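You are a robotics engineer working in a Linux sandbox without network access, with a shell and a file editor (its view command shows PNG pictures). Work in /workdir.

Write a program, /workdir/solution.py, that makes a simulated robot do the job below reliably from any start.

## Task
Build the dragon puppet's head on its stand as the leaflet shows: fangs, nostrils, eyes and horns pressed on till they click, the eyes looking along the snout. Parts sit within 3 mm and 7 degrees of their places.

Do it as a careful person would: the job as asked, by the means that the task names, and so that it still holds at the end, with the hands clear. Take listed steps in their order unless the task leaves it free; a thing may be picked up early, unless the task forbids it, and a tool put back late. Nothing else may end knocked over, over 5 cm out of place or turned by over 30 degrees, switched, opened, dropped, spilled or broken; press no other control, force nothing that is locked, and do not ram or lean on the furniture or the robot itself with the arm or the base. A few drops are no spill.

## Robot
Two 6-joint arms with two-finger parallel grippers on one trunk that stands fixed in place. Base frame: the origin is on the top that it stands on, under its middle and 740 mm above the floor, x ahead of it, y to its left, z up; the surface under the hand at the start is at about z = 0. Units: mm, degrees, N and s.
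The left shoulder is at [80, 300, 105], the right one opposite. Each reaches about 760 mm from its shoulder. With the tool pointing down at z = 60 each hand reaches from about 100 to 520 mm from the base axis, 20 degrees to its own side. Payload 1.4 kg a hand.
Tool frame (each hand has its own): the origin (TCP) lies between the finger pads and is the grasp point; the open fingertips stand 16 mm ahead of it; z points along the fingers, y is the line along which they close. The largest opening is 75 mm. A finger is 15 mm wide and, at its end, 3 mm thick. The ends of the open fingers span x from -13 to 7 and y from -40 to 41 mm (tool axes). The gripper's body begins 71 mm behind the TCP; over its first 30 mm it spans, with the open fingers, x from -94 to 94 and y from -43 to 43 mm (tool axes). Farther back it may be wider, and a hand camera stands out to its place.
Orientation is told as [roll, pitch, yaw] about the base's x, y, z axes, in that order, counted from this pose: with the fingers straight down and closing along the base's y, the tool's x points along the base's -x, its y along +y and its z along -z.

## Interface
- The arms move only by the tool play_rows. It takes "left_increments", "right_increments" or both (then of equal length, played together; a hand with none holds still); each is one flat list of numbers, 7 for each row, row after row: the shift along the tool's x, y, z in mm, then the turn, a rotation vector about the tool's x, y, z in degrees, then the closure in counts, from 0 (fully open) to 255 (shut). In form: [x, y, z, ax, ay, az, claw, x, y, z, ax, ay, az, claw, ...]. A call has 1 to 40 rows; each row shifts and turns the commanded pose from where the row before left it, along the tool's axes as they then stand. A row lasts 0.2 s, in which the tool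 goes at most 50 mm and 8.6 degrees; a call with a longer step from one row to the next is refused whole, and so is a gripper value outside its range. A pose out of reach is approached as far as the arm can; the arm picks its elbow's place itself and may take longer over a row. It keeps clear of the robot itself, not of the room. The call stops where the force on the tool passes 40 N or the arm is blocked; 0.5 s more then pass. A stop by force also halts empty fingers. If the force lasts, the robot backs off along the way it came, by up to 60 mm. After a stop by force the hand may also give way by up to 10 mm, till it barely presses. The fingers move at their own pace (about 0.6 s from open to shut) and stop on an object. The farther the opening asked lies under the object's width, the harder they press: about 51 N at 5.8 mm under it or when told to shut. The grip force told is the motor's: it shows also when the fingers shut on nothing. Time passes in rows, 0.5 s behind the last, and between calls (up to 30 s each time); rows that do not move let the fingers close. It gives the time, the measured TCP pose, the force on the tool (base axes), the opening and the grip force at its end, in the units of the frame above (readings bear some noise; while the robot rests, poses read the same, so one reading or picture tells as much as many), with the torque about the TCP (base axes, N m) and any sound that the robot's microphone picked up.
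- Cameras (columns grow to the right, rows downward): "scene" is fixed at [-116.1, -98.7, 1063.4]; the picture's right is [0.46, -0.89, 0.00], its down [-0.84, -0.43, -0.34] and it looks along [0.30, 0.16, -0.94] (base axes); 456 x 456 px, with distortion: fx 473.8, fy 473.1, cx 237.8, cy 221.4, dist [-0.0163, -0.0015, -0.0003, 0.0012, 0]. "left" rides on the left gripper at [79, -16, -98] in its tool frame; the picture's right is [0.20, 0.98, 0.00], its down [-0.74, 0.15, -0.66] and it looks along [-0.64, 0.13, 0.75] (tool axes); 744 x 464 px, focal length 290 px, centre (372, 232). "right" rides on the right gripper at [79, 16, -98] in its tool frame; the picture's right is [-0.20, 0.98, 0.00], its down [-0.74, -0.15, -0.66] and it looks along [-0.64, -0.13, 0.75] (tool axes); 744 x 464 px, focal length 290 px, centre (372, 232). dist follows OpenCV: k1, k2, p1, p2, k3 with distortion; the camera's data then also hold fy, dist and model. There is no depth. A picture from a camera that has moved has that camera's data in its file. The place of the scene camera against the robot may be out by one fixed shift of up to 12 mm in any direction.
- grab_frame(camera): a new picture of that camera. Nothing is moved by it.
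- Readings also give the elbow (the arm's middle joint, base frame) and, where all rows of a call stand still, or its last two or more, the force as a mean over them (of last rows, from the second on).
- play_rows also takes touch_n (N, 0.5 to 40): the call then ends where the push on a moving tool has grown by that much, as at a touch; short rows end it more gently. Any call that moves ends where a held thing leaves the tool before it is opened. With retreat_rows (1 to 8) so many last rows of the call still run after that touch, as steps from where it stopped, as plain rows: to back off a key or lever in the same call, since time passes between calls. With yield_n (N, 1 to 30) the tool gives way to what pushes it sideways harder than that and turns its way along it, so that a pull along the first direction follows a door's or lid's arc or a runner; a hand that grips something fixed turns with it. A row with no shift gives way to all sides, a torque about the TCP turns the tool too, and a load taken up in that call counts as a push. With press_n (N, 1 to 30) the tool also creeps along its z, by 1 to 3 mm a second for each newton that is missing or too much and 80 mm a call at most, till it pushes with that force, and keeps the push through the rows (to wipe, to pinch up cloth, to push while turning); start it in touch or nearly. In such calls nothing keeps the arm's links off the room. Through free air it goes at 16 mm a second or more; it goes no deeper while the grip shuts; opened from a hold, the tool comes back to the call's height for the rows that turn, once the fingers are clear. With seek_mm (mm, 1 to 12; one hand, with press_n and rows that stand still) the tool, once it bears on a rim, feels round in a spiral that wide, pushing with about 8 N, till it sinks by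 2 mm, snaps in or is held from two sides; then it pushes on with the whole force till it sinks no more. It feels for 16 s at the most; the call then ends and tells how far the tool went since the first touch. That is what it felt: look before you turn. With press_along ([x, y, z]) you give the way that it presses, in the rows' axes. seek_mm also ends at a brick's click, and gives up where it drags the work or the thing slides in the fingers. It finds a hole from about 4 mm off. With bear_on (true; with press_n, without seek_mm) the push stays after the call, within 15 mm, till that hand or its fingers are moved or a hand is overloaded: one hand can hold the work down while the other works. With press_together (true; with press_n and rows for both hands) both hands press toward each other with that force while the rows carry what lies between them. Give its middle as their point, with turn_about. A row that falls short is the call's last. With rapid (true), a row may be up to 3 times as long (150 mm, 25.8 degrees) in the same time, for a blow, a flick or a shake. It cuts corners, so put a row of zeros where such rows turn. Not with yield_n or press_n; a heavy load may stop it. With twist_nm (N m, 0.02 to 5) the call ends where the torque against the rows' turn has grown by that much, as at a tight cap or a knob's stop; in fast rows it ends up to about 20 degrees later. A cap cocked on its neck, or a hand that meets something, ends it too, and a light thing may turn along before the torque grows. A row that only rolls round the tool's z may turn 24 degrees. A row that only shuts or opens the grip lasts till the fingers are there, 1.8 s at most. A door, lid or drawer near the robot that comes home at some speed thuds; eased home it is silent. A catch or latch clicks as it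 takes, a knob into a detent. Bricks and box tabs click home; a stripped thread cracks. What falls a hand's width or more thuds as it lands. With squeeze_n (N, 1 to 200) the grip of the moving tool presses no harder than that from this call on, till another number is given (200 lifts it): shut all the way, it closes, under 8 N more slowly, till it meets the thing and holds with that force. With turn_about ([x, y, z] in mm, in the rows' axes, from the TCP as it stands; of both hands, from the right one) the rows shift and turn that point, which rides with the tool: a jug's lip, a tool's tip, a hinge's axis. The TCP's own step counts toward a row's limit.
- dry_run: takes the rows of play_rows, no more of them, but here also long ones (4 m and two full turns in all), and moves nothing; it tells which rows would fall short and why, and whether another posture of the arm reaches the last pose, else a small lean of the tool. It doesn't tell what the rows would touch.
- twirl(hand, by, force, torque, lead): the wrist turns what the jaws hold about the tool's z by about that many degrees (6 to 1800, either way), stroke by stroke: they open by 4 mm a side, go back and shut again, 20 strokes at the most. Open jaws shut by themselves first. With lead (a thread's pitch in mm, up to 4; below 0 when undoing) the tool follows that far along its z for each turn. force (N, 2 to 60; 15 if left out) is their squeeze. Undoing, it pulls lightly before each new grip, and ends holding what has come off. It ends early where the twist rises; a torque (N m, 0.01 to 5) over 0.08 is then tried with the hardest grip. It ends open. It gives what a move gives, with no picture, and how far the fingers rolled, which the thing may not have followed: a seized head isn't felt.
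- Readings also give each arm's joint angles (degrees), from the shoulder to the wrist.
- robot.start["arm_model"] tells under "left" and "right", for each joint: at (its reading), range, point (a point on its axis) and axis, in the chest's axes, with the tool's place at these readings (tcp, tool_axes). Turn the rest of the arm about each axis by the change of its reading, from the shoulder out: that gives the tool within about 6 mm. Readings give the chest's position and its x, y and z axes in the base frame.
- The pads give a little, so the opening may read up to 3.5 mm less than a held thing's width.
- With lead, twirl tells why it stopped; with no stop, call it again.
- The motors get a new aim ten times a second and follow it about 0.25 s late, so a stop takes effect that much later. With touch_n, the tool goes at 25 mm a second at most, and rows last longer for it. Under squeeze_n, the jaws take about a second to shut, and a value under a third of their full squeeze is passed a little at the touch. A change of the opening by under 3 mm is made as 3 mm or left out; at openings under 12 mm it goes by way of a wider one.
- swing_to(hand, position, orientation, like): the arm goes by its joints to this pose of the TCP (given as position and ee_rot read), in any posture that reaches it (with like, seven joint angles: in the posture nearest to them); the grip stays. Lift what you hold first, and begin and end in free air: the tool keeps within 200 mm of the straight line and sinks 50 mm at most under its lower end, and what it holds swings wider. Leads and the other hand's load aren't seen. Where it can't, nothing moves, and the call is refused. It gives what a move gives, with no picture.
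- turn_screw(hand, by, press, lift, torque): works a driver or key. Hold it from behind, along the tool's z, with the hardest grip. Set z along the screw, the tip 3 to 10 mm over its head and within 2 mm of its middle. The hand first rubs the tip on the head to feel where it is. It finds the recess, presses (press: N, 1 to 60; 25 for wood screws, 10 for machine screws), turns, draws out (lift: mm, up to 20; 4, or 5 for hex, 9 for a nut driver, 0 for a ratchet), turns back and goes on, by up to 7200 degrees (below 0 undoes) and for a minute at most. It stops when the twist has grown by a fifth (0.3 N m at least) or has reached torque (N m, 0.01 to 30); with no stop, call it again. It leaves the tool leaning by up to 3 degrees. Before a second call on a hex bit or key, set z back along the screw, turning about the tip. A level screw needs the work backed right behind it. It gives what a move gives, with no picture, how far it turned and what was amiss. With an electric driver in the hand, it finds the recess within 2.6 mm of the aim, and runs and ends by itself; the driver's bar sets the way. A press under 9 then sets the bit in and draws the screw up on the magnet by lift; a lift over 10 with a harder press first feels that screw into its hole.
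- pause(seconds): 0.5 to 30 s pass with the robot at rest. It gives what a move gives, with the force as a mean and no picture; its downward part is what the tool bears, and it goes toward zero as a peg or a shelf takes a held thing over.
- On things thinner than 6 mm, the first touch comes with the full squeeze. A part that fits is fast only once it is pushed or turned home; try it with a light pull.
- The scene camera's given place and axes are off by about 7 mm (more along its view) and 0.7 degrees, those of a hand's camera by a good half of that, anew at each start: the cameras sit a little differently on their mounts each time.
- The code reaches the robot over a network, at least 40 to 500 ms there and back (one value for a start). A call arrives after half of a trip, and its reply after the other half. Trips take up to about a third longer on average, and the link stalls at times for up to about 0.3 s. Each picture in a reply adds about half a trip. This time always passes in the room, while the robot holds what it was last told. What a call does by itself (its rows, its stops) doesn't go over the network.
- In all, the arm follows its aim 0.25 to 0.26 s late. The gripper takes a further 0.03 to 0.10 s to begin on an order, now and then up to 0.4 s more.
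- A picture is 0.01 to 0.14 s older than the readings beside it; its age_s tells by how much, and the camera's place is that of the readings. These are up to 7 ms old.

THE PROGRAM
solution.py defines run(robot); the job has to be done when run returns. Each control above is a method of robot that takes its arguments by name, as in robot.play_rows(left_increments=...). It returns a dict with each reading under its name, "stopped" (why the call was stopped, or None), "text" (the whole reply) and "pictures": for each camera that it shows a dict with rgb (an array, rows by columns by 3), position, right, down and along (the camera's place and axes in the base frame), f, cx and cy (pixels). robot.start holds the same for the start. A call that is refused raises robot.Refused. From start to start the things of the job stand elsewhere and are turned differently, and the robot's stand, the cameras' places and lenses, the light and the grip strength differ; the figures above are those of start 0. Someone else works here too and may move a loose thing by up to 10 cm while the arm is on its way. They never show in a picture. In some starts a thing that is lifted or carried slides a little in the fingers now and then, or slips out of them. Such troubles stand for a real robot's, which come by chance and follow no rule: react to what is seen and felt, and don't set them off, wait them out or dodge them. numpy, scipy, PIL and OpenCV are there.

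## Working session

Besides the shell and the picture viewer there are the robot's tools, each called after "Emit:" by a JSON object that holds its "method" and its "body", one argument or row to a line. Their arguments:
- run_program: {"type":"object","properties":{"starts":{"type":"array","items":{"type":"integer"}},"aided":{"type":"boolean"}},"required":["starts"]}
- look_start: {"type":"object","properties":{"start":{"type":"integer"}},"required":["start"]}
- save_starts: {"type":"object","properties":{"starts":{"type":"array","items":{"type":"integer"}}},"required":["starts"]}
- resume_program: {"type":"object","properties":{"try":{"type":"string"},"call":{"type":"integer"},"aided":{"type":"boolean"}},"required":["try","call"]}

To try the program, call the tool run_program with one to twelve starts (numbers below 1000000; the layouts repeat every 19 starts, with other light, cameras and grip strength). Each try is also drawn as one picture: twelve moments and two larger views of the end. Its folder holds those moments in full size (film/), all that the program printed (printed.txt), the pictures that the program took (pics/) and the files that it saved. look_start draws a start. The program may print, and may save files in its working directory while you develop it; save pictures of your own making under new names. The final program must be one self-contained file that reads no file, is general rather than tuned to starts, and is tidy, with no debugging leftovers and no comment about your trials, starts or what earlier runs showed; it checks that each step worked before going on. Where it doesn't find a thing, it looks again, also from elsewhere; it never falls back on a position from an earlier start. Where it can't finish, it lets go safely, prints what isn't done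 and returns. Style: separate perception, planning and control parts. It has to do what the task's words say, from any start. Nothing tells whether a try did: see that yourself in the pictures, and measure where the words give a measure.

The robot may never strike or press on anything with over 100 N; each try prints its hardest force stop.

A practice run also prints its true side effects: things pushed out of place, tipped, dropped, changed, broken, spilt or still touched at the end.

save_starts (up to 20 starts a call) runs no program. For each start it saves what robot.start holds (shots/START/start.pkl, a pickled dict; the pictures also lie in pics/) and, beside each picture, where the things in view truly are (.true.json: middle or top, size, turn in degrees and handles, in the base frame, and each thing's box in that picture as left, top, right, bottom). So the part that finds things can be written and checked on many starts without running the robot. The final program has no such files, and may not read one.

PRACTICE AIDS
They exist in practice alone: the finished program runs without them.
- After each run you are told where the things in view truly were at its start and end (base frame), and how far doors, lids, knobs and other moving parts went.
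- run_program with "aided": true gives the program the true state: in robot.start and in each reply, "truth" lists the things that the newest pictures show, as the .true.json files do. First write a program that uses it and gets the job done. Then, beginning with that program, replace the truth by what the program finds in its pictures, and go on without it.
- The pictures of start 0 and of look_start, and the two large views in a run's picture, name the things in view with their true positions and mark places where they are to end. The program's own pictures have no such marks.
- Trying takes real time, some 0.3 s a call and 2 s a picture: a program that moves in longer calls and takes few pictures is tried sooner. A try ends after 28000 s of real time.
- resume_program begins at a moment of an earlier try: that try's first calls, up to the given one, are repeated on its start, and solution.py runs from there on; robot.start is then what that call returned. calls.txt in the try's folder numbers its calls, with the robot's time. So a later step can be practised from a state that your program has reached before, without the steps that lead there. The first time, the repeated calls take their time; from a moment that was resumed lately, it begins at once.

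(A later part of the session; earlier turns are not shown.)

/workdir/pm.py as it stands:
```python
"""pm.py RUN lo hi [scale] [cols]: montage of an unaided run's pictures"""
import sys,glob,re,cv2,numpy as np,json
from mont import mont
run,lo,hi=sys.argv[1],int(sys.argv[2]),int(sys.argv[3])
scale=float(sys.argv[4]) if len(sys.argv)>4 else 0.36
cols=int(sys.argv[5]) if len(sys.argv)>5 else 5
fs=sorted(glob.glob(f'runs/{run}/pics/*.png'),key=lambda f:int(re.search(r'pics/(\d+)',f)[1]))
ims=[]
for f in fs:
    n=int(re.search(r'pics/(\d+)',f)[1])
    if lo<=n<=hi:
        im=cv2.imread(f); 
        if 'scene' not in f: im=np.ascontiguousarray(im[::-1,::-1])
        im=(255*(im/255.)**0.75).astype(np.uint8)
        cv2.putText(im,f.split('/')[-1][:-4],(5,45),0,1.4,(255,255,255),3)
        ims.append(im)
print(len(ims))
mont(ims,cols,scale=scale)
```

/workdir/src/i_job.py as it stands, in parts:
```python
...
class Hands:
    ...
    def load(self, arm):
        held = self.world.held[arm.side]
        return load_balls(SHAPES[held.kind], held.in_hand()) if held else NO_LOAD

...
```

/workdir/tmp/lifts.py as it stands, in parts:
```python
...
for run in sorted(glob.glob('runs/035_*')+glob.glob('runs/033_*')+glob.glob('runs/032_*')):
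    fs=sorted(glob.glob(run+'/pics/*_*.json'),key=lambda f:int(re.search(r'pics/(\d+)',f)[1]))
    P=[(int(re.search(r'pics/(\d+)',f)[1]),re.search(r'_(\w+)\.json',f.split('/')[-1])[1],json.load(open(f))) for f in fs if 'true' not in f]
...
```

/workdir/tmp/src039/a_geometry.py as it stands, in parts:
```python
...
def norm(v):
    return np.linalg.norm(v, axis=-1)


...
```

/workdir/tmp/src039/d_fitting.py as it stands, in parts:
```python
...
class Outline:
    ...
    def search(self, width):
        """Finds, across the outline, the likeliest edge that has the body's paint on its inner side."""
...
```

View /workdir/tmp/a.png

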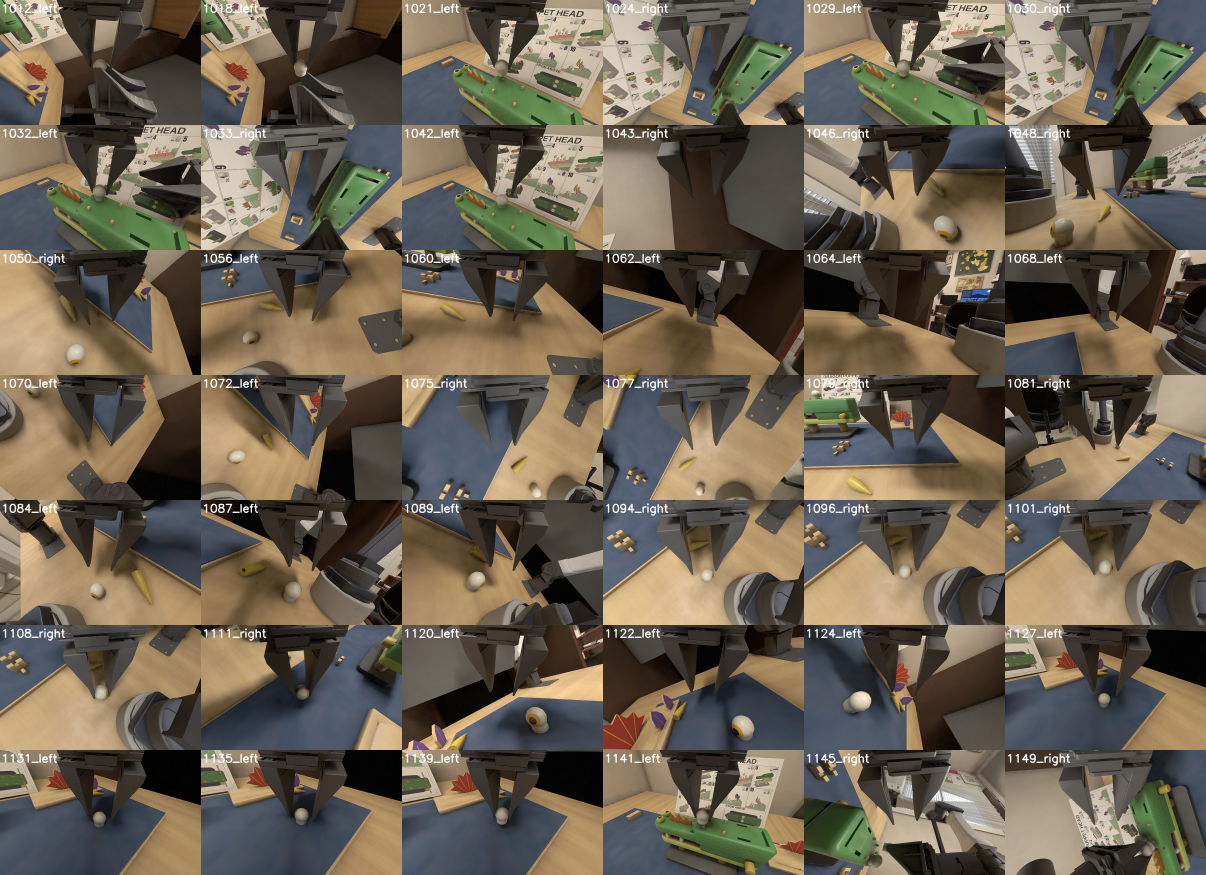

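```bash
cd /workdir && cat src/e_world.py
```

```text
# ======================================================================
# Perception: what is known of the workplace
# ======================================================================

def camera_pose(picture):
    u, _, v = np.linalg.svd(np.stack([picture["right"], picture["down"], picture["along"]], 1))
    return pose(u @ v, picture["position"])


def read_pose(reply, side):
    rotation = Rotation.from_euler("xyz", reply[side + "_ee_rot"], degrees=True).as_matrix()
    return pose(rotation @ TOOL_DOWN, reply[side + "_position"])


def read_joints(reply, side):
    """The angles of the six joints that move, refined by the tool's pose, which is read more finely."""
    joints, read = np.delete(reply[side + "_joint angles"], 2), read_pose(reply, side)
    tool, points, axes = forward(side, joints)
    rates = np.hstack([np.radians(np.cross(axes, tool[:3, 3] - points)), axes])
    miss = np.r_[(read - tool)[:3, 3], turn_vector(read[:3, :3] @ tool[:3, :3].T)]
    return joints + np.linalg.solve(rates @ rates.T + np.eye(6), rates @ miss)


def fixed(kind, shape, frame):
    return Body(kind, shape, Frame(frame))


def hand_bodies(tool, opening):
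    return ([Body("finger", FINGERS[s], Frame(pose(None, s * opening / 2 * Y), parent=tool)) for s in (1, -1)]
            + [Body("arm", PALM, Frame(np.eye(4), parent=tool))])


def link_bodies(tool):
    points = tool.chain()[1]
    return [fixed("arm", shape, pose(turn_onto(Z, end - start), start))
            for shape, start, end in zip(LINKS, points[1:4], points[2:5])]


def arm_bodies(tool, opening):
    camera = Body("arm", CAMERA_BOX[tool.errors.side], Frame(np.eye(4), parent=tool))
    return hand_bodies(tool, opening) + link_bodies(tool) + [camera]


def middle_tint(paint):
    return np.mean(PAINTS[paint][:2], 0)


def gains_against(cast):
    gains = np.exp([-cast[0], 0, -cast[1]]).astype(np.float32)
    return gains / gains.mean()


def blueness(view, points):
    """How much bluer than red a view shows points. It is 0 where it does not show them or is too dark to tell."""
    pixels, depth = view.project(points)
    tints = tint(view.colours(pixels))
    return (tints[..., 1] - tints[..., 0]) * (tints[..., 2] > 3.3) * view.frames(pixels, depth)


def find_mat(views):
    """The mat's pose from pictures that together show most of it. It is the bluest thing, whatever the exposure."""
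    def matlike(points):
        shares = np.max([blueness(view, points) / felt for view, felt in zip(views, felts)], 0)
        warmth = np.min([blueness(view, points) for view in views], 0)
        return np.clip(4 * shares - 1.2, 0, 1) - 0.5 * (warmth < -0.35) - 0.05

    cell = 4.0
    flat = grid(np.arange(0, 760, cell), np.arange(-800, 800, cell), [MAT_TOP])[:, :, 0]
    felts = [max(np.percentile(blueness(view, flat), 95), 0.1) for view in views]
    blue = cv2.morphologyEx((matlike(flat) > 0.5).astype(np.uint8), cv2.MORPH_OPEN, np.ones((9, 9)))
    if blue.sum() * cell ** 2 < 1.2 * MAT_HALF.prod():
        raise Trouble("the mat is not in sight")
    middle, best = flat[blue > 0].mean(0), []
    for yaw in range(-30, 31, 2):
        points = middle + (flat - [380, 0, MAT_TOP]) @ turn(yaw * Z).T
        fit = cv2.blur(matlike(points), tuple(int(2 * half / cell) for half in MAT_HALF[::-1]))
        best.append((fit.max(), yaw, points[np.unravel_index(fit.argmax(), fit.shape)]))
    _, yaw, centre = max(best, key=lambda option: option[0])
    mat = Body("mat", SHAPES["mat"], Frame(pose(turn(yaw * Z), centre), Unknown([0.01, 0.01, 3, 20, 20, 0.01])))
    for view in views:
        view.bodies = [mat]
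    adjust(views, [mat], [mat.frame.error], (8, 5, 3))
    mat.frame = Frame(mat.pose(), Unknown([0.001, 0.001, 0.6, 8, 8, 0.001]))
    return mat


def seat_camera(views, errors):
    """Finds how a camera sits on its mount from where it shows the hand's own fingers."""
    fingers, options = [finger for view in views for finger in view.hand[:2]], []
    for shift in grid([-6, 0, 6], [-6, 0, 6], [-9, 0, 9]).reshape(-1, 3):
        errors.seating.value = np.r_[0, 0, 0, errors.mount[:3, :3] @ shift]
        options.append((agreement(adjust(views, fingers, [errors.seating], (12, 6, 3))), errors.seating.value))
    errors.seating.value = max(options, key=lambda option: option[0])[1]


WIDE_SEARCH = (14, 9, 6, 4, 2.5)

# How a part may have swung (degrees) and slid (mm) between the fingers.
SLIDES = np.array([(0, swing, 0, x, 0, z) for swing in (0, -11, 11) for x in (0, -5, 5) for z in (0, -5, 5)], float)


class Held:
    """A part between the fingers. They centre it and set it square, but leave it free to lie anywhere on the pads."""

    def __init__(self, kind, in_hand, grip):
        meant = inverse(grip.tools)
        pivot = grip.tools[:3, 3] + grip.tools[:3, :3] @ [0, 0, 9.0]
        if kind in SPUN and abs(grip.tools[2, 1]) < 0.5:
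            square = turn_onto(in_hand[:3, 2], in_hand[:3, 2] * [1, 0, 1])
        else:
            square = np.eye(3) if kind == "eye" else turn_onto(in_hand[:3, :3] @ grip.tools[:3, 1], Y)
        frame = turned_about(in_hand, square, apply(in_hand, pivot))
        if kind in TURNED:
            pivot = (EYE_MIDDLE if kind == "eye" else pivot * Z)
        self.nominal = shifted(frame, (apply(meant, pivot) - apply(frame, pivot)) * Y)
        self.kind, self.grip, self.pivot, self.carry, self.tries = kind, grip, pivot, None, 0
        lean, swing = {"eye": (1.5, 1.5), "fang": (0.8, 0.7), "nostril": (0.8, 0.7)}.get(kind, (0.8, 3.0))
        self.error = Unknown([lean, swing, lean, 1.5, 0.3, 1.5])

    def body(self, tool):
        return Body(self.kind, SHAPES[self.kind], Frame(self.nominal, self.error, self.pivot, tool))

    def in_hand(self):
        return Frame(self.nominal, self.error, self.pivot).local()


class World:
    """The things on the table and the arms' errors, as far as the pictures have told."""

    def __init__(self, start):
        self.errors = {side: ArmErrors(side, inverse(read_pose(start, side)) @ camera_pose(start["pictures"][side]))
                       for side in SIDES}
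        self.gains = {camera: np.ones(3, np.float32) for camera in SIDES + ("scene",)}
        self.furniture = [fixed("table", SHAPES["table"], np.eye(4)), fixed("arm", MAST, np.eye(4))]
        feet = {side: pose(None, arm_base(side) * [1, 1, 0]) for side in SIDES}
        self.pedestals = {side: Body("arm", PEDESTAL, Frame(feet[side], parent=errors.ground))
                          for side, errors in self.errors.items()}
        self.mat = self.stand = None
        self.landmarks, self.walls, self.blocks, self.unexplored, self.loose, self.built = [], [], [], [], [], []
        self.held, self.tools, self.trails, self.mirages = {side: None for side in SIDES}, {}, [], []
        self.mishaps, self.releases, self.silent_presses = collections.defaultdict(list), collections.Counter(), 0

    def things(self):
        return self.furniture + self.landmarks + self.loose + self.built

    def ground(self, points):
        """The height of the flat top that things at these points would lie on. Low points pass under the head."""
        height = np.zeros(points.shape[:-1])
        for body in self.landmarks + self.built:
            for hull in body.shape.hulls[:FLAT_TOPS.get(body.kind, 0)]:
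                top = (body.pose()[2, 3] if body.seat else MAT_TOP) + hull.points[:, 2].max()
                over = (np.abs(apply(inverse(body.pose()), points) - hull.centre) < hull.half)[..., :2].all(-1)
                height[over & (top > height) & (top < np.maximum(points[..., 2], 14) + 12)] = top
        return height

    def stands_on_mat(self, body):
        return body.pose()[2, 2] > 0.995 and self.ground(apply(body.pose(), 0.8 * body.shape.points)).min() > 0

    def settling(self, body):
        """How far up a body has to go to lie on the ground, unless it stands on or in something."""
        depth = -afloat(body, self.ground)
        return depth if abs(depth) < 5 and body.shape.radius < 40 and not body.seat else 0.0

    def tool(self, arm):
        """The frame of an arm's tool. It stays the same while the arm rests, and keeps its errors over short moves."""
        last = self.tools.get(arm.side)
        if last is None or np.abs(last.joints - arm.joints).max() > 0.06:
            kept = math.exp(-stretch(last.joints, arm.joints) / 150) if last else 0.0
            self.tools[arm.side] = ToolFrame(self.errors[arm.side], arm.joints, arm.headings,
                                             kept and kept * last.play.value, 0.13 - 0.07 * kept)
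        return self.tools[arm.side]

    def space(self, side, other=None, without=()):
        """What an arm has to keep clear of, the other arm too if that is given."""
        bodies = self.things() + self.walls + self.blocks + self.unexplored + [self.pedestals[OTHER[side]]]
        if other is not None:
            bodies += self.arm_and_load(other)
        return Space(self.errors[side], [body for body in bodies if body not in without], self.mishaps[side])

    def arm_and_load(self, arm):
        return arm_bodies(self.tool(arm), arm.opening) + self.loads(arm.side, self.tool(arm))

    def loads(self, side, tool):
        return [self.held[side].body(tool)] if self.held[side] else []

    def base(self, seat):
        return next(body for body in self.landmarks + self.built if body.kind == seat.base)

    def seat_pose(self, seat):
        return self.base(seat).pose() @ seat.pose

    def lying(self, kind):
        return [body for body in self.loose if body.kind == kind]

    def on_seat(self, seat):
        return next((body for body in self.built if body.seat is seat), None)

    def done(self, seat):
        body = self.on_seat(seat)
        return bool(body and body.home and abs(body.spin) < 4.5)

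    def bases(self):
        return [body for body in self.built if body.kind in BASES]

    def head_astray(self):
        errors = [body.frame.error for body in self.bases() if body.home]
        return any(np.abs(error.value - error.expected).max() > 2.8 for error in errors)

    def raised_end(self):
        """The end of the jaw that lies clearly over its place on the stand: 1 for the front, -1 the rear, or 0."""
        jaw, ends = self.on_seat(SEATS[0]), np.array([-120 * X, 120 * X])
        lifts = (apply(jaw.frame.local(), ends) - apply(jaw.seat.pose, ends))[:, 2]
        return int(np.sign(lifts[1] - lifts[0])) if lifts.max() > 3.5 else 0

    def refit_stand(self, views):
        """Finds anew where the stand is, with the head on it."""
        self.stand.frame.error.hold([0.01, 0.01, 5, 10, 10, 0.01])
        for body in self.bases():
            body.frame.error.value = body.frame.error.expected = np.zeros(6)
        unknowns = [self.stand.frame.error] + [view.tool.play for view in views]
        adjust(views, [self.stand] + self.bases(), unknowns, WIDE_SEARCH)
        self.fit(views, self.bases())
        for body in self.bases():
            body.frame.error.expected = body.frame.error.value

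    def holding_spots(self, seat):
        """Where the seat's base has to be held down while a part is pressed on, if that would tip it."""
        beyond = apply(inverse(self.stand.pose()), self.seat_pose(seat)[:3, 3])[0]
        return HOLDS[seat.base, np.sign(beyond)] if abs(beyond) > 66 and seat.kind != "pin" else []

    def take(self, side, body, held):
        self.loose = [other for other in self.loose if other is not body]
        self.built = [other for other in self.built if other is not body]
        self.held[side] = held

    def lose(self, side, place):
        self.held[side] = None
        self.trails.append(place)

    def focus_on(self, seat):
        return None if seat.kind in BASES else self.seat_pose(seat)[:3, 3]

    def set_on(self, seat):
        self.built.append(Body(seat.kind, SHAPES[seat.kind], self.seated(seat, 1.0, 1.0)))
        self.built[-1].seat = seat
        self.releases[seat.kind] += 1
        return self.built[-1]

    def seated(self, seat, turns, shift):
        """The frame of a part that is about on its seat. A plate can do little but rise in its slot or lean from it."""
        spreads, pivot = np.repeat([turns, shift], 3), SHAPES[seat.kind].centre
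        if seat.kind in PLATES:
            spreads, pivot = spreads * [1.5, 1.5, 0.5, 0.25, 0.25, 1], 4 * Z
        return Frame(seat.pose, Unknown(spreads), pivot, self.base(seat).frame)

    def forget(self, body):
        self.built.remove(body)
        self.trails.append(self.seat_pose(body.seat)[:3, 3])

    def check(self, body, views):
        """Looks how a part sits, and tells whether it shows on its seat. Where it has to click, the sound decides."""
        seat, base = body.seat, self.base(body.seat)
        body.frame = self.seated(seat, 2.0, 2.0)
        for view in views:
            view.focus = self.focus_on(seat)
        self.fit(views, [base])
        rises = np.arange(0, seat.depth + 3, 4.0)[:, None]
        best_start(views, [body], body.frame.error, rises * np.r_[0, 0, 0, seat.pose[:3, 2]])
        merit = agreement([outline for outline in self.fit(views, [body, base], (3, 2)) if outline.body is body])
        astray = norm(apply(body.frame.local(), body.shape.points) - apply(seat.pose, body.shape.points)).max()
        body.rise = max(seat.pose[:3, 2] @ body.frame.error.value[3:], 0.0)
        if not seat.clicks:
            # A plate that keeps tipping over within the play of its slot is left so, as is a pin that goes no deeper.
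            retried = self.releases[seat.kind] > 2
            is_deep = body.rise < (1.4 if seat.kind == "pin" and not retried else 2)
            play = 2.8 if seat.kind in PLATES and retried else 0.0
            body.home = merit > 0.2 and astray < 2.8 + 0.012 * body.shape.radius + play and is_deep
        if body.home:
            body.frame = self.seated(seat, 1.0, 1.0)
        return merit > (0.08 if body.home else 0.2)

    def find_swing(self, skull, views):
        """Finds by how much (mm) the end of the snout lies aside, as the skull can swing a little on its tenon."""
        error = skull.frame.error
        error.value = error.expected = np.zeros(6)
        error.hold([1, 1, 2, 2, 2, 1])
        self.fit(views, self.bases(), (6, 4, 2.5, 2, 2))
        error.expected = error.value
        error.hold([0.5] * 6)
        return apply(inverse(skull.seat.pose) @ skull.frame.local(), np.array([105.0, 0, 28]))[1]

    def find_gaze(self, eye, views):
        """Finds by how much an eye is spun on its peg, and tells whether the views show that."""
        base, before = self.base(eye.seat), eye.frame
        self.fit(views, [eye, base])
        spun = inverse(base.pose()) @ turn_gaze(views, eye).pose()
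        eye.frame = Frame(spun, Unknown([1, 1, 10, 1, 1, 1]), eye.shape.centre, base.frame)
        sure = iris_points(self.fit(views, [eye], (4, 2.5, 2))) > 24
        if sure:
            eye.spin = turn_vector(inverse(eye.seat.pose) @ eye.frame.local())[2]
        else:
            eye.frame = before
        return sure

    def doubtful(self, views):
        """The parts on the head that do not show well at their places."""
        self.fit(views, self.bases())
        small = [body for body in self.built if body.kind not in BASES + ("tongue",)]
        found = [outline for view in views for outline in outlines(view, small, 2.5)]
        merits = [agreement([outline for outline in found if outline.body is body]) for body in small]
        return [body for body, merit in zip(small, merits)
                if merit < 0.12 or body.kind == "pin" or body.kind in PLATES and merit < 0.3]

    def review(self, body, views, least):
        """Recognises a loose part anew in near views, as whichever of its look-alikes suits them best."""
        self.loose.remove(body)
        place = np.r_[body.centre()[:2], self.ground(body.centre()[None])]
        witnesses = self.witnesses(views, place[2])
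        same = loose_body(body.kind, body.pose(), 8.0, 4.0)
        options = [rate(views, turn_gaze(views, same) if body.kind == "eye" else same, self.ground, (12, 8, 5, 3, 2))]
        if options[0].merit < 0.65:
            options += [recognise(witnesses, kind, place, self.ground, 8 + 0.4 * body.shape.radius)
                        for kind in next(kinds for kinds in LOOK_ALIKES if body.kind in kinds)]
        best = max(filter(None, options), key=lambda option: option.merit + 0.03 * (option is options[0]))
        if best.merit < least:
            self.trails.append(place)
            self.mirages.append(place)
            raise Trouble(f"the {body.kind} is not where it was")
        if not self.missing()[best.kind] and self.lying(best.kind):
            mistaken = min(self.lying(best.kind), key=lambda other: other.merit)
            self.loose.remove(mistaken)
            self.trails.append(mistaken.centre())
        self.loose.append(best)
        witnesses.add(best)
        self.fit(views, [best], (3, 2))
        return best

    def free_spots(self, kind, without, count):
        """Spots on the mat or before it with room round them for a kind, at an easy reach for one arm or both."""
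        size = 0.6 * SHAPES[kind].radius
        spots = np.vstack([self.on_mat(15, size + 22).reshape(-1, 3),
                           self.cells(-215, -MAT_HALF[0] - size - 22, -400, 400, 15).reshape(-1, 3) * [1, 1, 0]])
        others = [body for body in self.things() + self.blocks
                  if body is not without and body.kind not in ("table", "mat")]
        room = Space(None, others).distances(spots + 6 * Z, 200.0) - size
        strain = np.array([np.abs(norm((spots - arm_base(side))[:, :2]) - 330) for side in SIDES])
        appeal = np.minimum(room, 65) / 12 - 1.5 * (spots[:, 2] == 0)
        weights = np.exp(appeal - (np.array([*strain, strain.max(0)]) / 90) ** 2) * (room > 12) + 1e-30
        return RANDOM.choice(spots, count, p=(weights / weights.sum(1, keepdims=True)).mean(0))

    def image(self, camera, picture):
        return cv2.GaussianBlur(picture["rgb"].astype(np.float32), (0, 0), 0.6) * self.gains[camera]

    def scene_view(self, picture):
        lens = np.array([[picture["f"], 0, picture["cx"]], [0, picture["f"], picture["cy"]], [0, 0, 1]])
        image = cv2.undistort(self.image("scene", picture), lens, np.asarray(picture.get("dist", np.zeros(5))))
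        return View(image, picture["f"], lens[:2, 2] - 0.5, Frame(camera_pose(picture)))

    def hand_view(self, picture, arm, other):
        errors, tool, far = self.errors[arm.side], self.tool(arm), self.tool(other)
        view = View(self.image(arm.side, picture), picture["f"], (picture["cx"] - 0.5, picture["cy"] - 0.5),
                    Frame(errors.mount, errors.seating, parent=tool), tool=tool)
        view.hand, view.plays = hand_bodies(tool, arm.opening), [tool.play, far.play]
        view.loads = self.loads(arm.side, tool) + self.loads(other.side, far)
        far_arm = arm_bodies(far, other.opening)
        view.holding = far_arm[:2] if self.held[other.side] else []
        view.robot = view.hand + link_bodies(tool)[:2] + far_arm + list(self.pedestals.values()) + view.loads
        view.bodies = self.things() + view.robot
        return view

    def fit(self, views, bodies, widths=(6, 4, 2.5, 2), loads=True):
        """Fits the bodies, the hands and what they hold to the views, and gives the outlines."""
        bodies = list(dict.fromkeys(bodies + [load for view in views for load in view.loads if loads]))
        unknowns = [body.frame.error for body in bodies] + [play for view in views for play in view.plays]
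        return adjust(views, bodies + [finger for view in views for finger in view.holding], unknowns, widths)

    def find_load(self, side, views, anchors):
        """Fits the anchors and a held part that may have slid. Tells how well the part agrees with each view."""
        self.fit(views, anchors, WIDE_SEARCH, loads=False)
        best_start(views, [load for view in views for load in view.loads], self.held[side].error, SLIDES)
        found = self.fit(views, anchors, (4, 2.5, 2))
        return [agreement([o for o in found if o.view is view and o.body in view.loads]) for view in views]

    def cells(self, x0, x1, y0, y1, spacing):
        """A level grid over a part of the table, told from the mat's middle."""
        return apply(self.mat.pose(), grid(np.arange(x0, x1, spacing), np.arange(y0, y1, spacing), [0.0])[:, :, 0])

    def on_mat(self, spacing, border=0.0):
        x, y = MAT_HALF - border
        return self.cells(-x, x, -y, y, spacing)

    def on_table(self, spacing):
        near, _, right, left = TABLE_BEYOND
        return self.cells(near, MAT_HALF[0] + 110, right + 20, left - 20, spacing) * [1, 1, 0]

    def round_about(self, place, spacing):
        span = np.arange(-135, 136, spacing)
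        return grid(span + place[0], span + place[1], [0.0])[:, :, 0]

    def over_stand(self, height, spacing):
        cells = grid(np.arange(-135, 135, spacing), np.arange(-40, 41, spacing), [height])[:, :, 0]
        return apply(self.stand.pose(), cells)

    def open_cells(self, cells):
        """Points just over the ground at those of the cells that are free of known things."""
        points = level(cells.reshape(-1, 3)[:, :2], self.ground(cells.reshape(-1, 3)) + 8)
        return points[Space(None, self.things() + self.walls + list(self.pedestals.values())).distances(points) > 4]

    def witnesses(self, views, height=0.0):
        """Witnesses for what lies on the ground at about a height."""
        for view in views:
            view.bodies = self.things() + view.robot
        raised = [body for body in self.things() if body.kind in ("stand",) + BASES and body not in self.loose]
        below = raised[-1:] if height > 60 else raised[:1] if height > 22.5 else []
        return Witnesses(views, below + [body for body in self.things() if body.kind in ("table", "mat", "rack")])

    def place_mat(self, views):
        """Finds the mat. Till the hands' cameras have seen more, all round it counts as taken."""
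        self.mat = find_mat(views)
        self.landmarks = [self.mat]
        x0, x1, y0, y1 = TABLE_BEYOND
        walls = [block(x1, x1 + 200, y0, y1, -50, 1200), block(x0, x1, y1, y1 + 200, -50, 1200),
                 block(x0, x1, y0 - 200, y0, -50, 1200)]
        self.walls = [Body("wall", Shape([Hull(points) for points in walls]), self.mat.frame)]
        board = pose(turn(25 * Y), [MAT_HALF[0] + 10, 0, -MAT_TOP])
        self.unexplored = [fixed("unknown", Shape([Hull(block(x0 + 70, x1, y0, y1, 0, 90))]), self.mat.pose()),
                           fixed("unknown", Shape([Hull(block(0, 200, y0, y1, 0, 600))]), self.mat.pose() @ board)]

    def balance(self, views):
        """Takes out each camera's colour cast, going by the mat and the table."""
        for side in SIDES:
            witnesses = self.witnesses([view for view in views if view.tool.errors.side == side])
            bare = self.cells(-270, -180, -400, 400, 15) * [1, 1, 0]
            casts = [np.median(np.vstack([tints for _, tints, _ in witnesses.tints(cells.reshape(-1, 3))]), 0)[:2]
                     - middle_tint(paint) for cells, paint in ((self.on_mat(15, 35), "blue"), (bare, "wood"))]
            gains = gains_against(np.mean(casts, 0))
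            self.gains[side] = self.gains[side] * gains
            for view in witnesses.views:
                view.image *= gains

    def calibrate(self, views, bodies, widths):
        """Fits the arms' errors and the bodies' places together."""
        fingers = [body for view in views for body in view.hand[:2]]
        unknowns = [unknown for errors in self.errors.values() for unknown in errors.unknowns]
        unknowns += [body.frame.error for body in bodies] + [view.tool.play for view in views]
        return adjust(views, bodies + fingers, unknowns, widths, most=160)

    def calibrate_on_mat(self, views):
        """Finds the arms' errors from where their cameras show the mat. An arm that does not agree is begun anew."""
        arms = self.errors.values()
        coarse = [unknown for errors in arms for unknown in (errors.offsets, errors.footing)] + [self.mat.frame.error]
        for least in np.linspace(0.55, 0.3, 8):
            adjust(views, [self.mat], coarse, (45, 30, 20, 12, 8, 5), most=120)
            found = [outline for outline in self.calibrate(views, [self.mat], (4, 2.5)) if outline.body is self.mat]
            astray = [errors for errors in arms
                      if agreement([o for o in found if o.view.tool.errors is errors]) < least]
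            if not astray:
                return
            spoilt = [unknown for errors in astray for unknown in errors.unknowns if unknown is not errors.seating]
            for unknown in spoilt + [view.tool.play for view in views]:
                unknown.value = unknown.expected
            for errors in astray:
                errors.offsets.value = RANDOM.normal(size=6) * [0.5, 0.5, 0.5, 3, 2, 4]
        raise Trouble("the hands' pictures do not agree with the mat")

    def missing(self):
        """How many parts of each kind are not accounted for."""
        known = self.loose + self.built + [grip for grip in self.held.values() if grip]
        return COUNTS - collections.Counter(part.kind for part in known)

    def search(self, views, cells):
        """Looks among the cells for the missing parts. Where a near look has found nothing, it asks more of them."""
        def plausible(body):
            return body.merit > 0.5 or all(norm((body.centre() - place)[:2]) > 14 for place in self.mirages)

        witnesses, missing = self.witnesses(views, cells[0, 0, 2]), self.missing()
        for kinds in LOOK_ALIKES:
            self.loose += discover(witnesses, {kind: missing[kind] for kind in kinds}, cells, self.ground, plausible)

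    def take_in(self, views):
        """Learns the arms' errors and what stands on the table from views all over it."""
        self.balance(views)
        for errors in self.errors.values():
            seat_camera([view for view in views if view.tool.errors is errors][::2], errors)
        self.calibrate_on_mat(views)
        footings = [errors.footing.value[3:] for errors in self.errors.values()]
        self.furniture[1].frame.nominal = pose(None, np.mean(footings, 0))
        for view in views:
            view.tool.play.hold([0.02] * 6)
        self.landmarks, self.loose = [self.mat], []
        leaflet = find_leaflet(self.witnesses(views).views, self.mat.pose())
        self.landmarks += [leaflet] if leaflet else []
        for kind in ("stand", "rack"):
            cells = self.on_mat(8) * [1, 1, 0]
            self.landmarks += discover(self.witnesses(views), {kind: 1}, cells, self.ground, self.stands_on_mat)
        self.stand = next((body for body in self.landmarks if body.kind == "stand"), None)
        if self.stand is None:
            raise Trouble("the stand is not in sight")
        if self.stand.pose()[1, 0] < 0:
            self.stand.frame = loose_body("stand", self.stand.pose() @ pose(turn(180 * Z))).frame
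        self.search(views, self.on_table(5))
        self.loose = [body for body in self.loose if body.merit > 0.5]
        self.calibrate(views, [self.mat, self.stand] + self.loose, (3, 2))
        self.search(views, self.on_table(5))
        self.blocks = wooden_blocks(Witnesses(views, self.furniture[:1] + [self.mat]), self.on_mat(3, 5))
        self.unexplored = [] if leaflet else self.unexplored[1:]
```

```bash
cd /workdir && python3 pm.py 039_start1997 965 1043 0.4 4
```

```text
26
```

View /workdir/tmp/a.png

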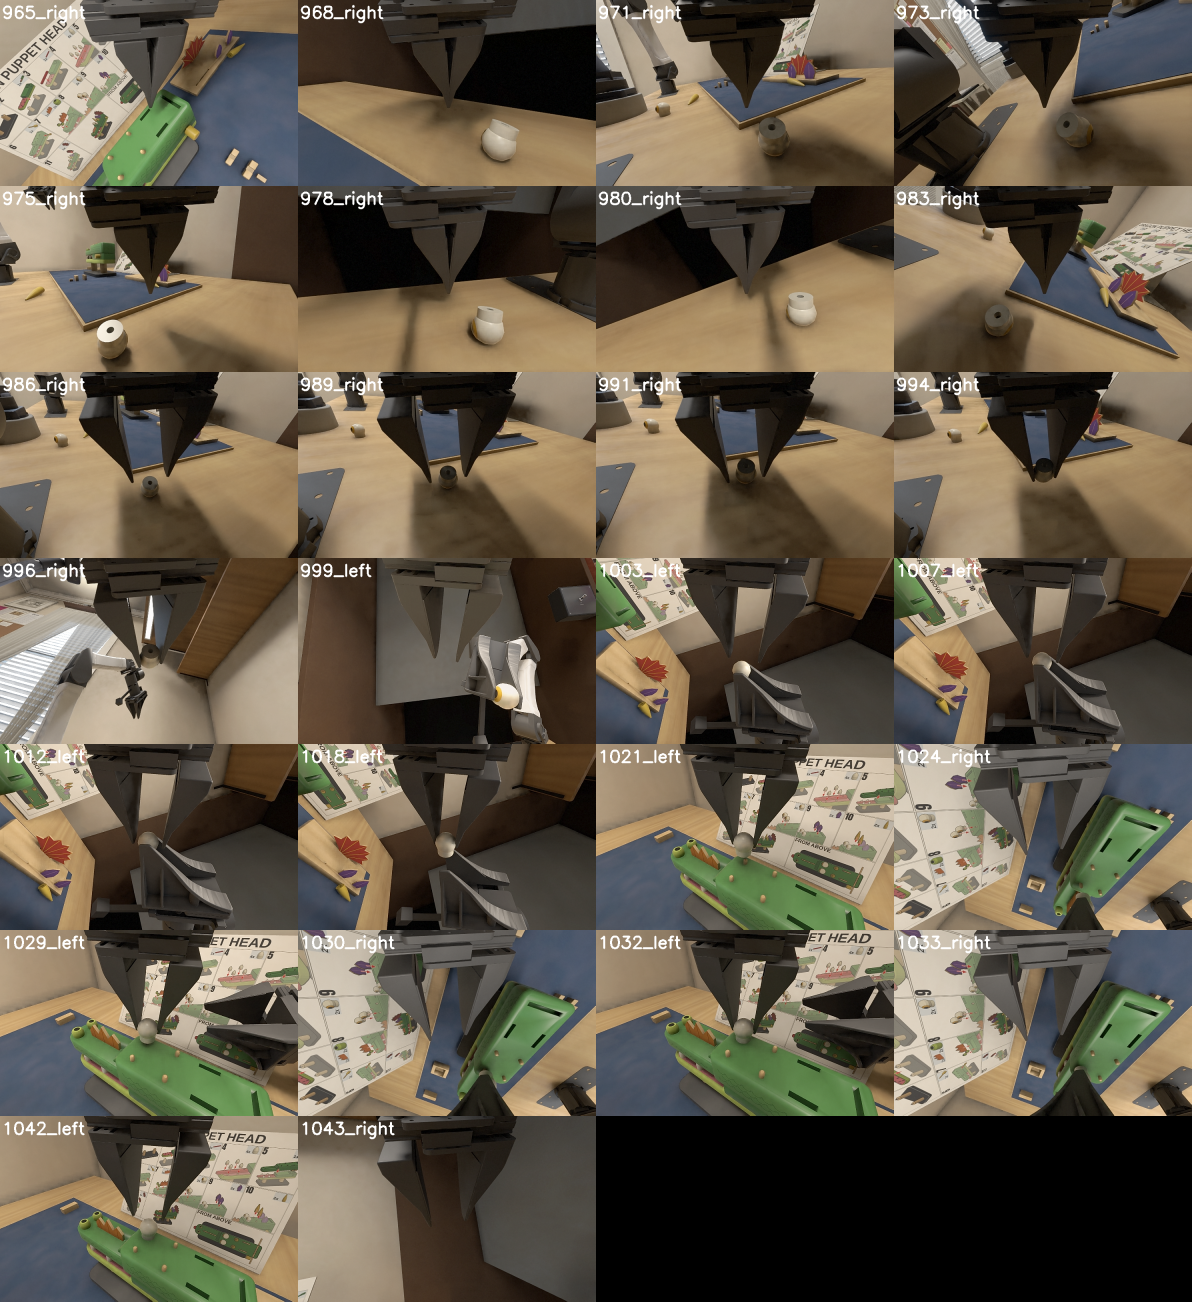

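```bash
cd /workdir && grep -n "def turn_gaze" -A26 src/d_*.py; grep -n "def iris_points" -A8 src/d_*.py; grep -n -i "eye" src/c_kit.py; sed -n 312,328p src/i_job.py; cat tmp/smoke2.py; cat build.sh; cat tail_b.py
```

```text
src/d_search.py:186:def turn_gaze(views, body):
src/d_search.py-187-    """Spins an eye about its neck till its iris lies where the views show one."""
src/d_search.py-188-    ring = apply(pose(turn_onto(Z, GAZE), EYE_MIDDLE), level(circle(5.5, count=12), 10.5))
src/d_search.py-189-    spun = body.pose() @ poses(turns_about(Z, np.arange(0, 360, 8.0)), np.zeros(3))
src/d_search.py-190-    points = ring @ spun[:, :3, :3].transpose(0, 2, 1) + spun[:, None, :3, 3]
src/d_search.py-191-    score = np.zeros(len(spun))
src/d_search.py-192-    for view in views:
src/d_search.py-193-        pixels, depth = view.project(points)
src/d_search.py-194-        facing = (unit(points - apply(body.pose(), EYE_MIDDLE)) * unit(view.eye() - points)).sum(-1) > 0.25
src/d_search.py-195-        tints, seen = tint(view.colours(pixels)), facing * view.frames(pixels, depth)
src/d_search.py-196-        score += ((likeness(tints, "iris") - 0.5 * likeness(tints, "white")) * seen).sum(1)
src/d_search.py-197-    return loose_body("eye", spun[score.argmax()])
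src/d_search.py-198-
src/d_search.py-199-
src/d_search.py-200-def recognise(witnesses, kind, place, ground, reach):
src/d_search.py-201-    """The body of this kind that suits the pictures best near a place, or None. Its merit is 0 to 1."""
src/d_search.py-202-    first = max(6.0, 2.4 * probes(kind)[0])
src/d_search.py-203-    options = []
src/d_search.py-204-    for frame in guesses(witnesses, kind, place, ground, reach):
src/d_search.py-205-        body = loose_body(kind, frame)
src/d_search.py-206-        views = nearest_views(witnesses, body.centre(), 7)
src/d_search.py-207-        if kind == "eye":
src/d_search.py-208-            body = turn_gaze(views, body)
src/d_search.py-209-        options.append(rate(views, body, ground, np.geomspace(first, 2.5, 3 + (first > 8))))
src/d_search.py-210-    return max(options, key=lambda body: body.merit, default=None)
src/d_search.py-211-
src/d_search.py-212-
src/d_search.py:162:def iris_points(found):
src/d_search.py-163-    return sum((outline.agreeing() & (outline.paints == "iris")).sum() for outline in found)
src/d_search.py-164-
src/d_search.py-165-
src/d_search.py-166-def rate(views, body, ground, widths):
src/d_search.py-167-    """Fits a body and sets its merit: how well it agrees with the views and lies as such a thing does.
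src/d_search.py-168-
src/d_search.py-169-    Faint edges will do if nearly all of the outline lies on them.
src/d_search.py-170-    """
32:EYE_PEGS = [(-0.3, -15.0), (-0.3, 15.0)]
34:EYE_MIDDLE, GAZE = 14.6 * Z, turn(-15 * Y) @ X
82:    hulls += pegs(NOSTRIL_PEGS, SNOUT_TOP, 7.0) + pegs(EYE_PEGS + HORN_PEGS, SKULL_TOP, 6.8)
88:def eye_shape():
90:    marks = [bore("white"), facing_mark(circle(7.0), EYE_MIDDLE + 9.6 * GAZE, GAZE, "iris"),
91:             facing_mark(circle(4.1)[::-1], EYE_MIDDLE + 11.7 * GAZE, GAZE, "iris")]
130:    "eye": eye_shape(),
171:    "eye": Looks(("white", "iris"), leaning(0, 70, 100, 135, 180), [0], [13]),
180:TURNED = SPUN + ("eye",)
182:               ("eye", "fang"))
194:    *(Seat("eye", "skull", pose(None, [x, y, SKULL_TOP]), 6.8, True) for x, y in EYE_PEGS),
224:    "eye": [Zone(Y, 23.8, patch(0, 0, (10.6, 18.6)), 6, 0)],
239:SHOULDERS = {"tongue": 0, "fang": 0, "pin": 46.8, "nostril": 0, "eye": 0, "horn": 0,
250:         "eye": [(Z, 20), (Z, 20), (*leaning(80), 20)], "horn": [(Z, 16), (Z, 16), (*leaning(98), 20)],
257:        return [np.eye(4), turned_about(np.eye(4), turn(180 * X), SHAPES[kind].centre)]
258:    return [np.eye(4), pose(turn(180 * Z))] if kind in PLATES + ("stand", "rack") else [np.eye(4)]
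        views = [self.hands.look(arm) for arm in arms]
        for view in views:
            view.focus = self.world.focus_on(self.seat)
        return views

    def approach(self):
        """Brings the part over its seat, and the other hand's camera to where it sees both."""
        hands, world = self.hands, self.world
        hands.travel_to(self.arm, self.tool_at(self.seat.depth + APPROACH))
        self.views = self.look(self.arm)
        world.fit(self.views, [self.base], WIDE_SEARCH, loads=False)
        for _ in range(3):
            hands.observe(self.helper, self.views[0].loads[0], [self.base], self.views, self.tool_at(-5))
            self.views += self.look(self.helper)
            if world.find_load(self.arm.side, self.views, [self.base])[-1] > 0.12:
                return

from rp import *
for run in sys.argv[1:]:
    r=Replay(run); r.n=0; r.start=pickle.load(open(f'shots/{int(run.split("start")[1])}/start.pkl','rb'))
    b=Builder(r); t=time.time()
    try: b.survey(); print(run,'survey ok',r.n,dict(b.world.missing()),round(time.time()-t))
    except EOFError as e: print(run,e,b.world.stand is not None,dict(b.world.missing()))
    print('  ',*[f'{x.kind[:3]}{x.merit*100:.0f}' for x in b.world.loose])
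#!/bin/sh
# usage: build.sh [tail [checkpoint.bin]]
if [ -z "$1" ]; then cat src/*.py > solution.py; else (python3 devsrc.py; cat devlog.py $1) > solution.py; fi
if [ -n "$2" ]; then echo "STATE='$(base64 -w0 $2)'" >> solution.py; fi
python3 -m py_compile solution.py
import builtins,time
_T0=time.time(); _LIMIT=115*60; _F=[None]; _EV=[]
def print(*a,**k):
    if _F[0] is None: _F[0]=open('trace.txt','a')
    builtins.print(*a,**k,file=_F[0],flush=True)
def _wrap(cls,name,after=None,before=None):
    f=getattr(cls,name)
    def g(s,*a,**k):
        if before: before(s,*a)
        r=f(s,*a,**k)
        if after: after(s,r,*a)
        return r
    setattr(cls,name,g)
_B=[None]; _P=[]
def _show(f,tag):
    o=f.offset(); say(f.hands,' ',tag,o[:3,3].round(1),turn_vector(o).round(1),'F',f.arm.force.round(),'CLICK'*bool(f.clicked()))
def _plan(s,c,*a): say(_B[0],s.kind,c.side,c.to,round(c.cost,1),'lean',round(angle_between((c.start@c.grip.tools)[:3,2],-Z)),round(angle_between((c.goal@c.grip.tools)[:3,2],-Z)),'w',c.grip.widths,c.grip.openings,'at',c.start[:3,3].round(),'to',c.goal[:3,3].round())
_wrap(Fitting,'align',lambda f,r:_show(f,'aligned')); _wrap(Fitting,'lower',lambda f,r:_show(f,'lowered')); _wrap(Fitting,'wiggle',lambda f,r,h:_show(f,'wiggled'))
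_wrap(Fitting,'press',lambda f,r:(_show(f,'pressed'),print('    ',*_P),_P.clear()))
_wrap(Arm,'push',lambda s,r,*a:_P.append(f'{s.side[0]}{norm(s.force):.0f}@{forward(s.side,s.joints)[0][2,3]:.1f}'))
_wrap(CarryPlanner,'plan',_plan); _wrap(CarryPlanner,'plan_press',_plan)
_wrap(Hands,'nudge',before=lambda b,body,side,tool,shift:say(b,'NUDGE',body.kind,side,body.centre().round(),shift.round()))
_wrap(Builder,'sweep',lambda b,r,*a:say(b,'SWEPT',len(r)))
_wrap(World,'search',lambda w,r,*a:print('  missing',dict(w.missing())))
_wrap(World,'lose',lambda w,r,*a:say(_B[0],'LOST',a[0],a[1].round()))
def _heard(s,r,*a):
    if r.get('heard') and r['heard']!='snap' or r.get('stopped'): say(_B[0],'EVENT',r.get('heard'),r.get('stopped'))
_wrap(Rig,'call',_heard)
_bs=best_start
def best_start(views,bodies,error,*a,**k):
    e=error.expected.copy(); _bs(views,bodies,error,*a,**k)
    if not np.array_equal(e,error.expected): say(_B[0],'JUMP',bodies[0].kind,len(views),(error.expected-e).round(1))
_wrap(World,'find_load',lambda w,r,side,views,anchors:anchors and say(_B[0],'  found',np.round(r,2),w.held[side].error.value.round(1)))
_wrap(Fitting,'insert',lambda f,r:_show(f,'inserted'))
_wrap(World,'forget',lambda w,r,b:say(_B[0],'FORGET',b.kind))
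def _index(seat): return [i for i,s in enumerate(SEATS) if s is seat][0]
def _before(b,seat):
    checkpoint(b,f's{_index(seat)}')
    if time.time()-_T0>_LIMIT: raise TimeoutError('dev limit')
_wrap(Builder,'advance',before=_before)
_wrap(World,'find_gaze',lambda w,r,e,v:say(_B[0],'GAZE',r,round(e.spin,1),len(v)))
_wrap(World,'find_swing',lambda w,r,*a:say(_B[0],'SWING',round(r,1)))
_wrap(Fitting,'turn_true',lambda f,r:_show(f,'turned'))
_wrap(Arm,'cut_short',lambda a,r,*k:say(_B[0],'CUT',a.side,a.short_of(a.aim).round()))
_wrap(Fitting,'work_in',lambda f,r:_show(f,'worked'))
_wrap(Fitting,'press',before=lambda f:_P.clear())
_wrap(World,'refit_stand',lambda w,r,v:say(_B[0],'STAND',w.stand.pose()[:3,3].round(1),turn_vector(w.stand.pose()).round(1)))
_wrap(Arm,'start_afresh',lambda a,r:_B[0] and say(_B[0],'AFRESH',a.side))
_wrap(Arm,'may_go',lambda a,r,j:r or say(_B[0],'MAYNOT',a.side))
_mount=Builder.mount
def mount(b,seat):
    n=b.rig.robot.n; _EV.append(seat.kind.upper()+'!')
    _mount(b,seat); _EV[-1]=f'{seat.kind[:2]}{b.rig.robot.n-n}'
Builder.mount=mount
_survey=Builder.survey
Builder.survey=lambda b:b.world.stand is None and _survey(b)
def through(b):
    _B[0]=b
    try:
        try: b.build()
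        except Trouble as t: _EV.append(f'GAVE UP {t}')
        b.leave(); _EV.append('undone:'+','.join(s.kind for s in b.undone()))
    except Exception as e:
        _EV.append(repr(e)[:80]); raise
    finally: builtins.print(*_EV,f'{(time.time()-_T0)/60:.0f}min')
run=guarded(lambda b,extra:through(b))
_wrap(Builder,'bed_down',lambda b,r,e:say(b,'BEDDED',e))
```

```bash
cd /workdir && cat > fv.py <<'EOF'
"""fv.py BATCH starts...: crops of the mouth from the last pictures"""
import sys,glob,re,cv2,numpy as np,json
DY={2:100,4:100,16:100,1:-100,10:-100,14:-100,8:-150,15:-200,12:-50}
rows=[]
for s in map(int,sys.argv[2:]):
    run=f'runs/{sys.argv[1]}_start{s}'
    fs=sorted(glob.glob(run+'/pics/*_left.png')+glob.glob(run+'/pics/*_right.png'),key=lambda f:int(re.search(r'pics/(\d+)',f)[1]))[-110:]
    P=np.array([371,163+DY.get(s%19,0),97.])
    opts=[]
    for k,f in enumerate(fs):
        j=json.load(open(f[:-4]+'.json'))
        d=P-np.array(j['position']); r=np.linalg.norm(d)
        c=np.array([d@j['right'],d@j['down'],d@j['along']])
        if c[2]<30: continue
        u,v=j['cx']+j['f']*c[0]/c[2],j['cy']+j['f']*c[1]/c[2]
        if not(70<u<674 and 40<v<424): continue
        el=np.degrees(np.arcsin(-d[2]/r))
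        opts.append((max(el,12)+r/10-k*0.1,f,u,v,c[2],j,d))
    opts.sort(key=lambda o:o[0]); out=[]; dirs=[]
    for sc,f,u,v,z,j,d in opts:
        h=d[:2]/np.linalg.norm(d[:2])
        if any(h@e>0.93 for e in dirs): continue
        dirs.append(h)
        im=cv2.imread(f); up=np.array([j['right'][2],j['down'][2]])
        a=np.degrees(np.arctan2(up[0],-up[1]))
        M=cv2.getRotationMatrix2D((u,v),a,1.9*z/j['f']); M[:,2]+=[150-u,75-v]
        im=cv2.warpAffine(im,M,(300,150),flags=cv2.INTER_CUBIC)
        im=(255*(im/255.)**0.7).astype(np.uint8)
        cv2.putText(im,f"{s} {f.split('/')[-1][:-4]}",(3,12),0,0.42,(255,255,255),1)
        out.append(im)
        if len(out)==4: break
    out+=[np.zeros((150,300,3),np.uint8)]*(4-len(out)); rows.append(np.hstack(out))
cv2.imwrite('tmp/a.png',np.vstack(rows))
EOF
python3 fv.py 039 1995 2003 2007 2008 2009 2011 && cp tmp/a.png tmp/b.png && python3 fv.py 039 2012 1996 2000 2013 1997 2005
```

```text
(no output)
```

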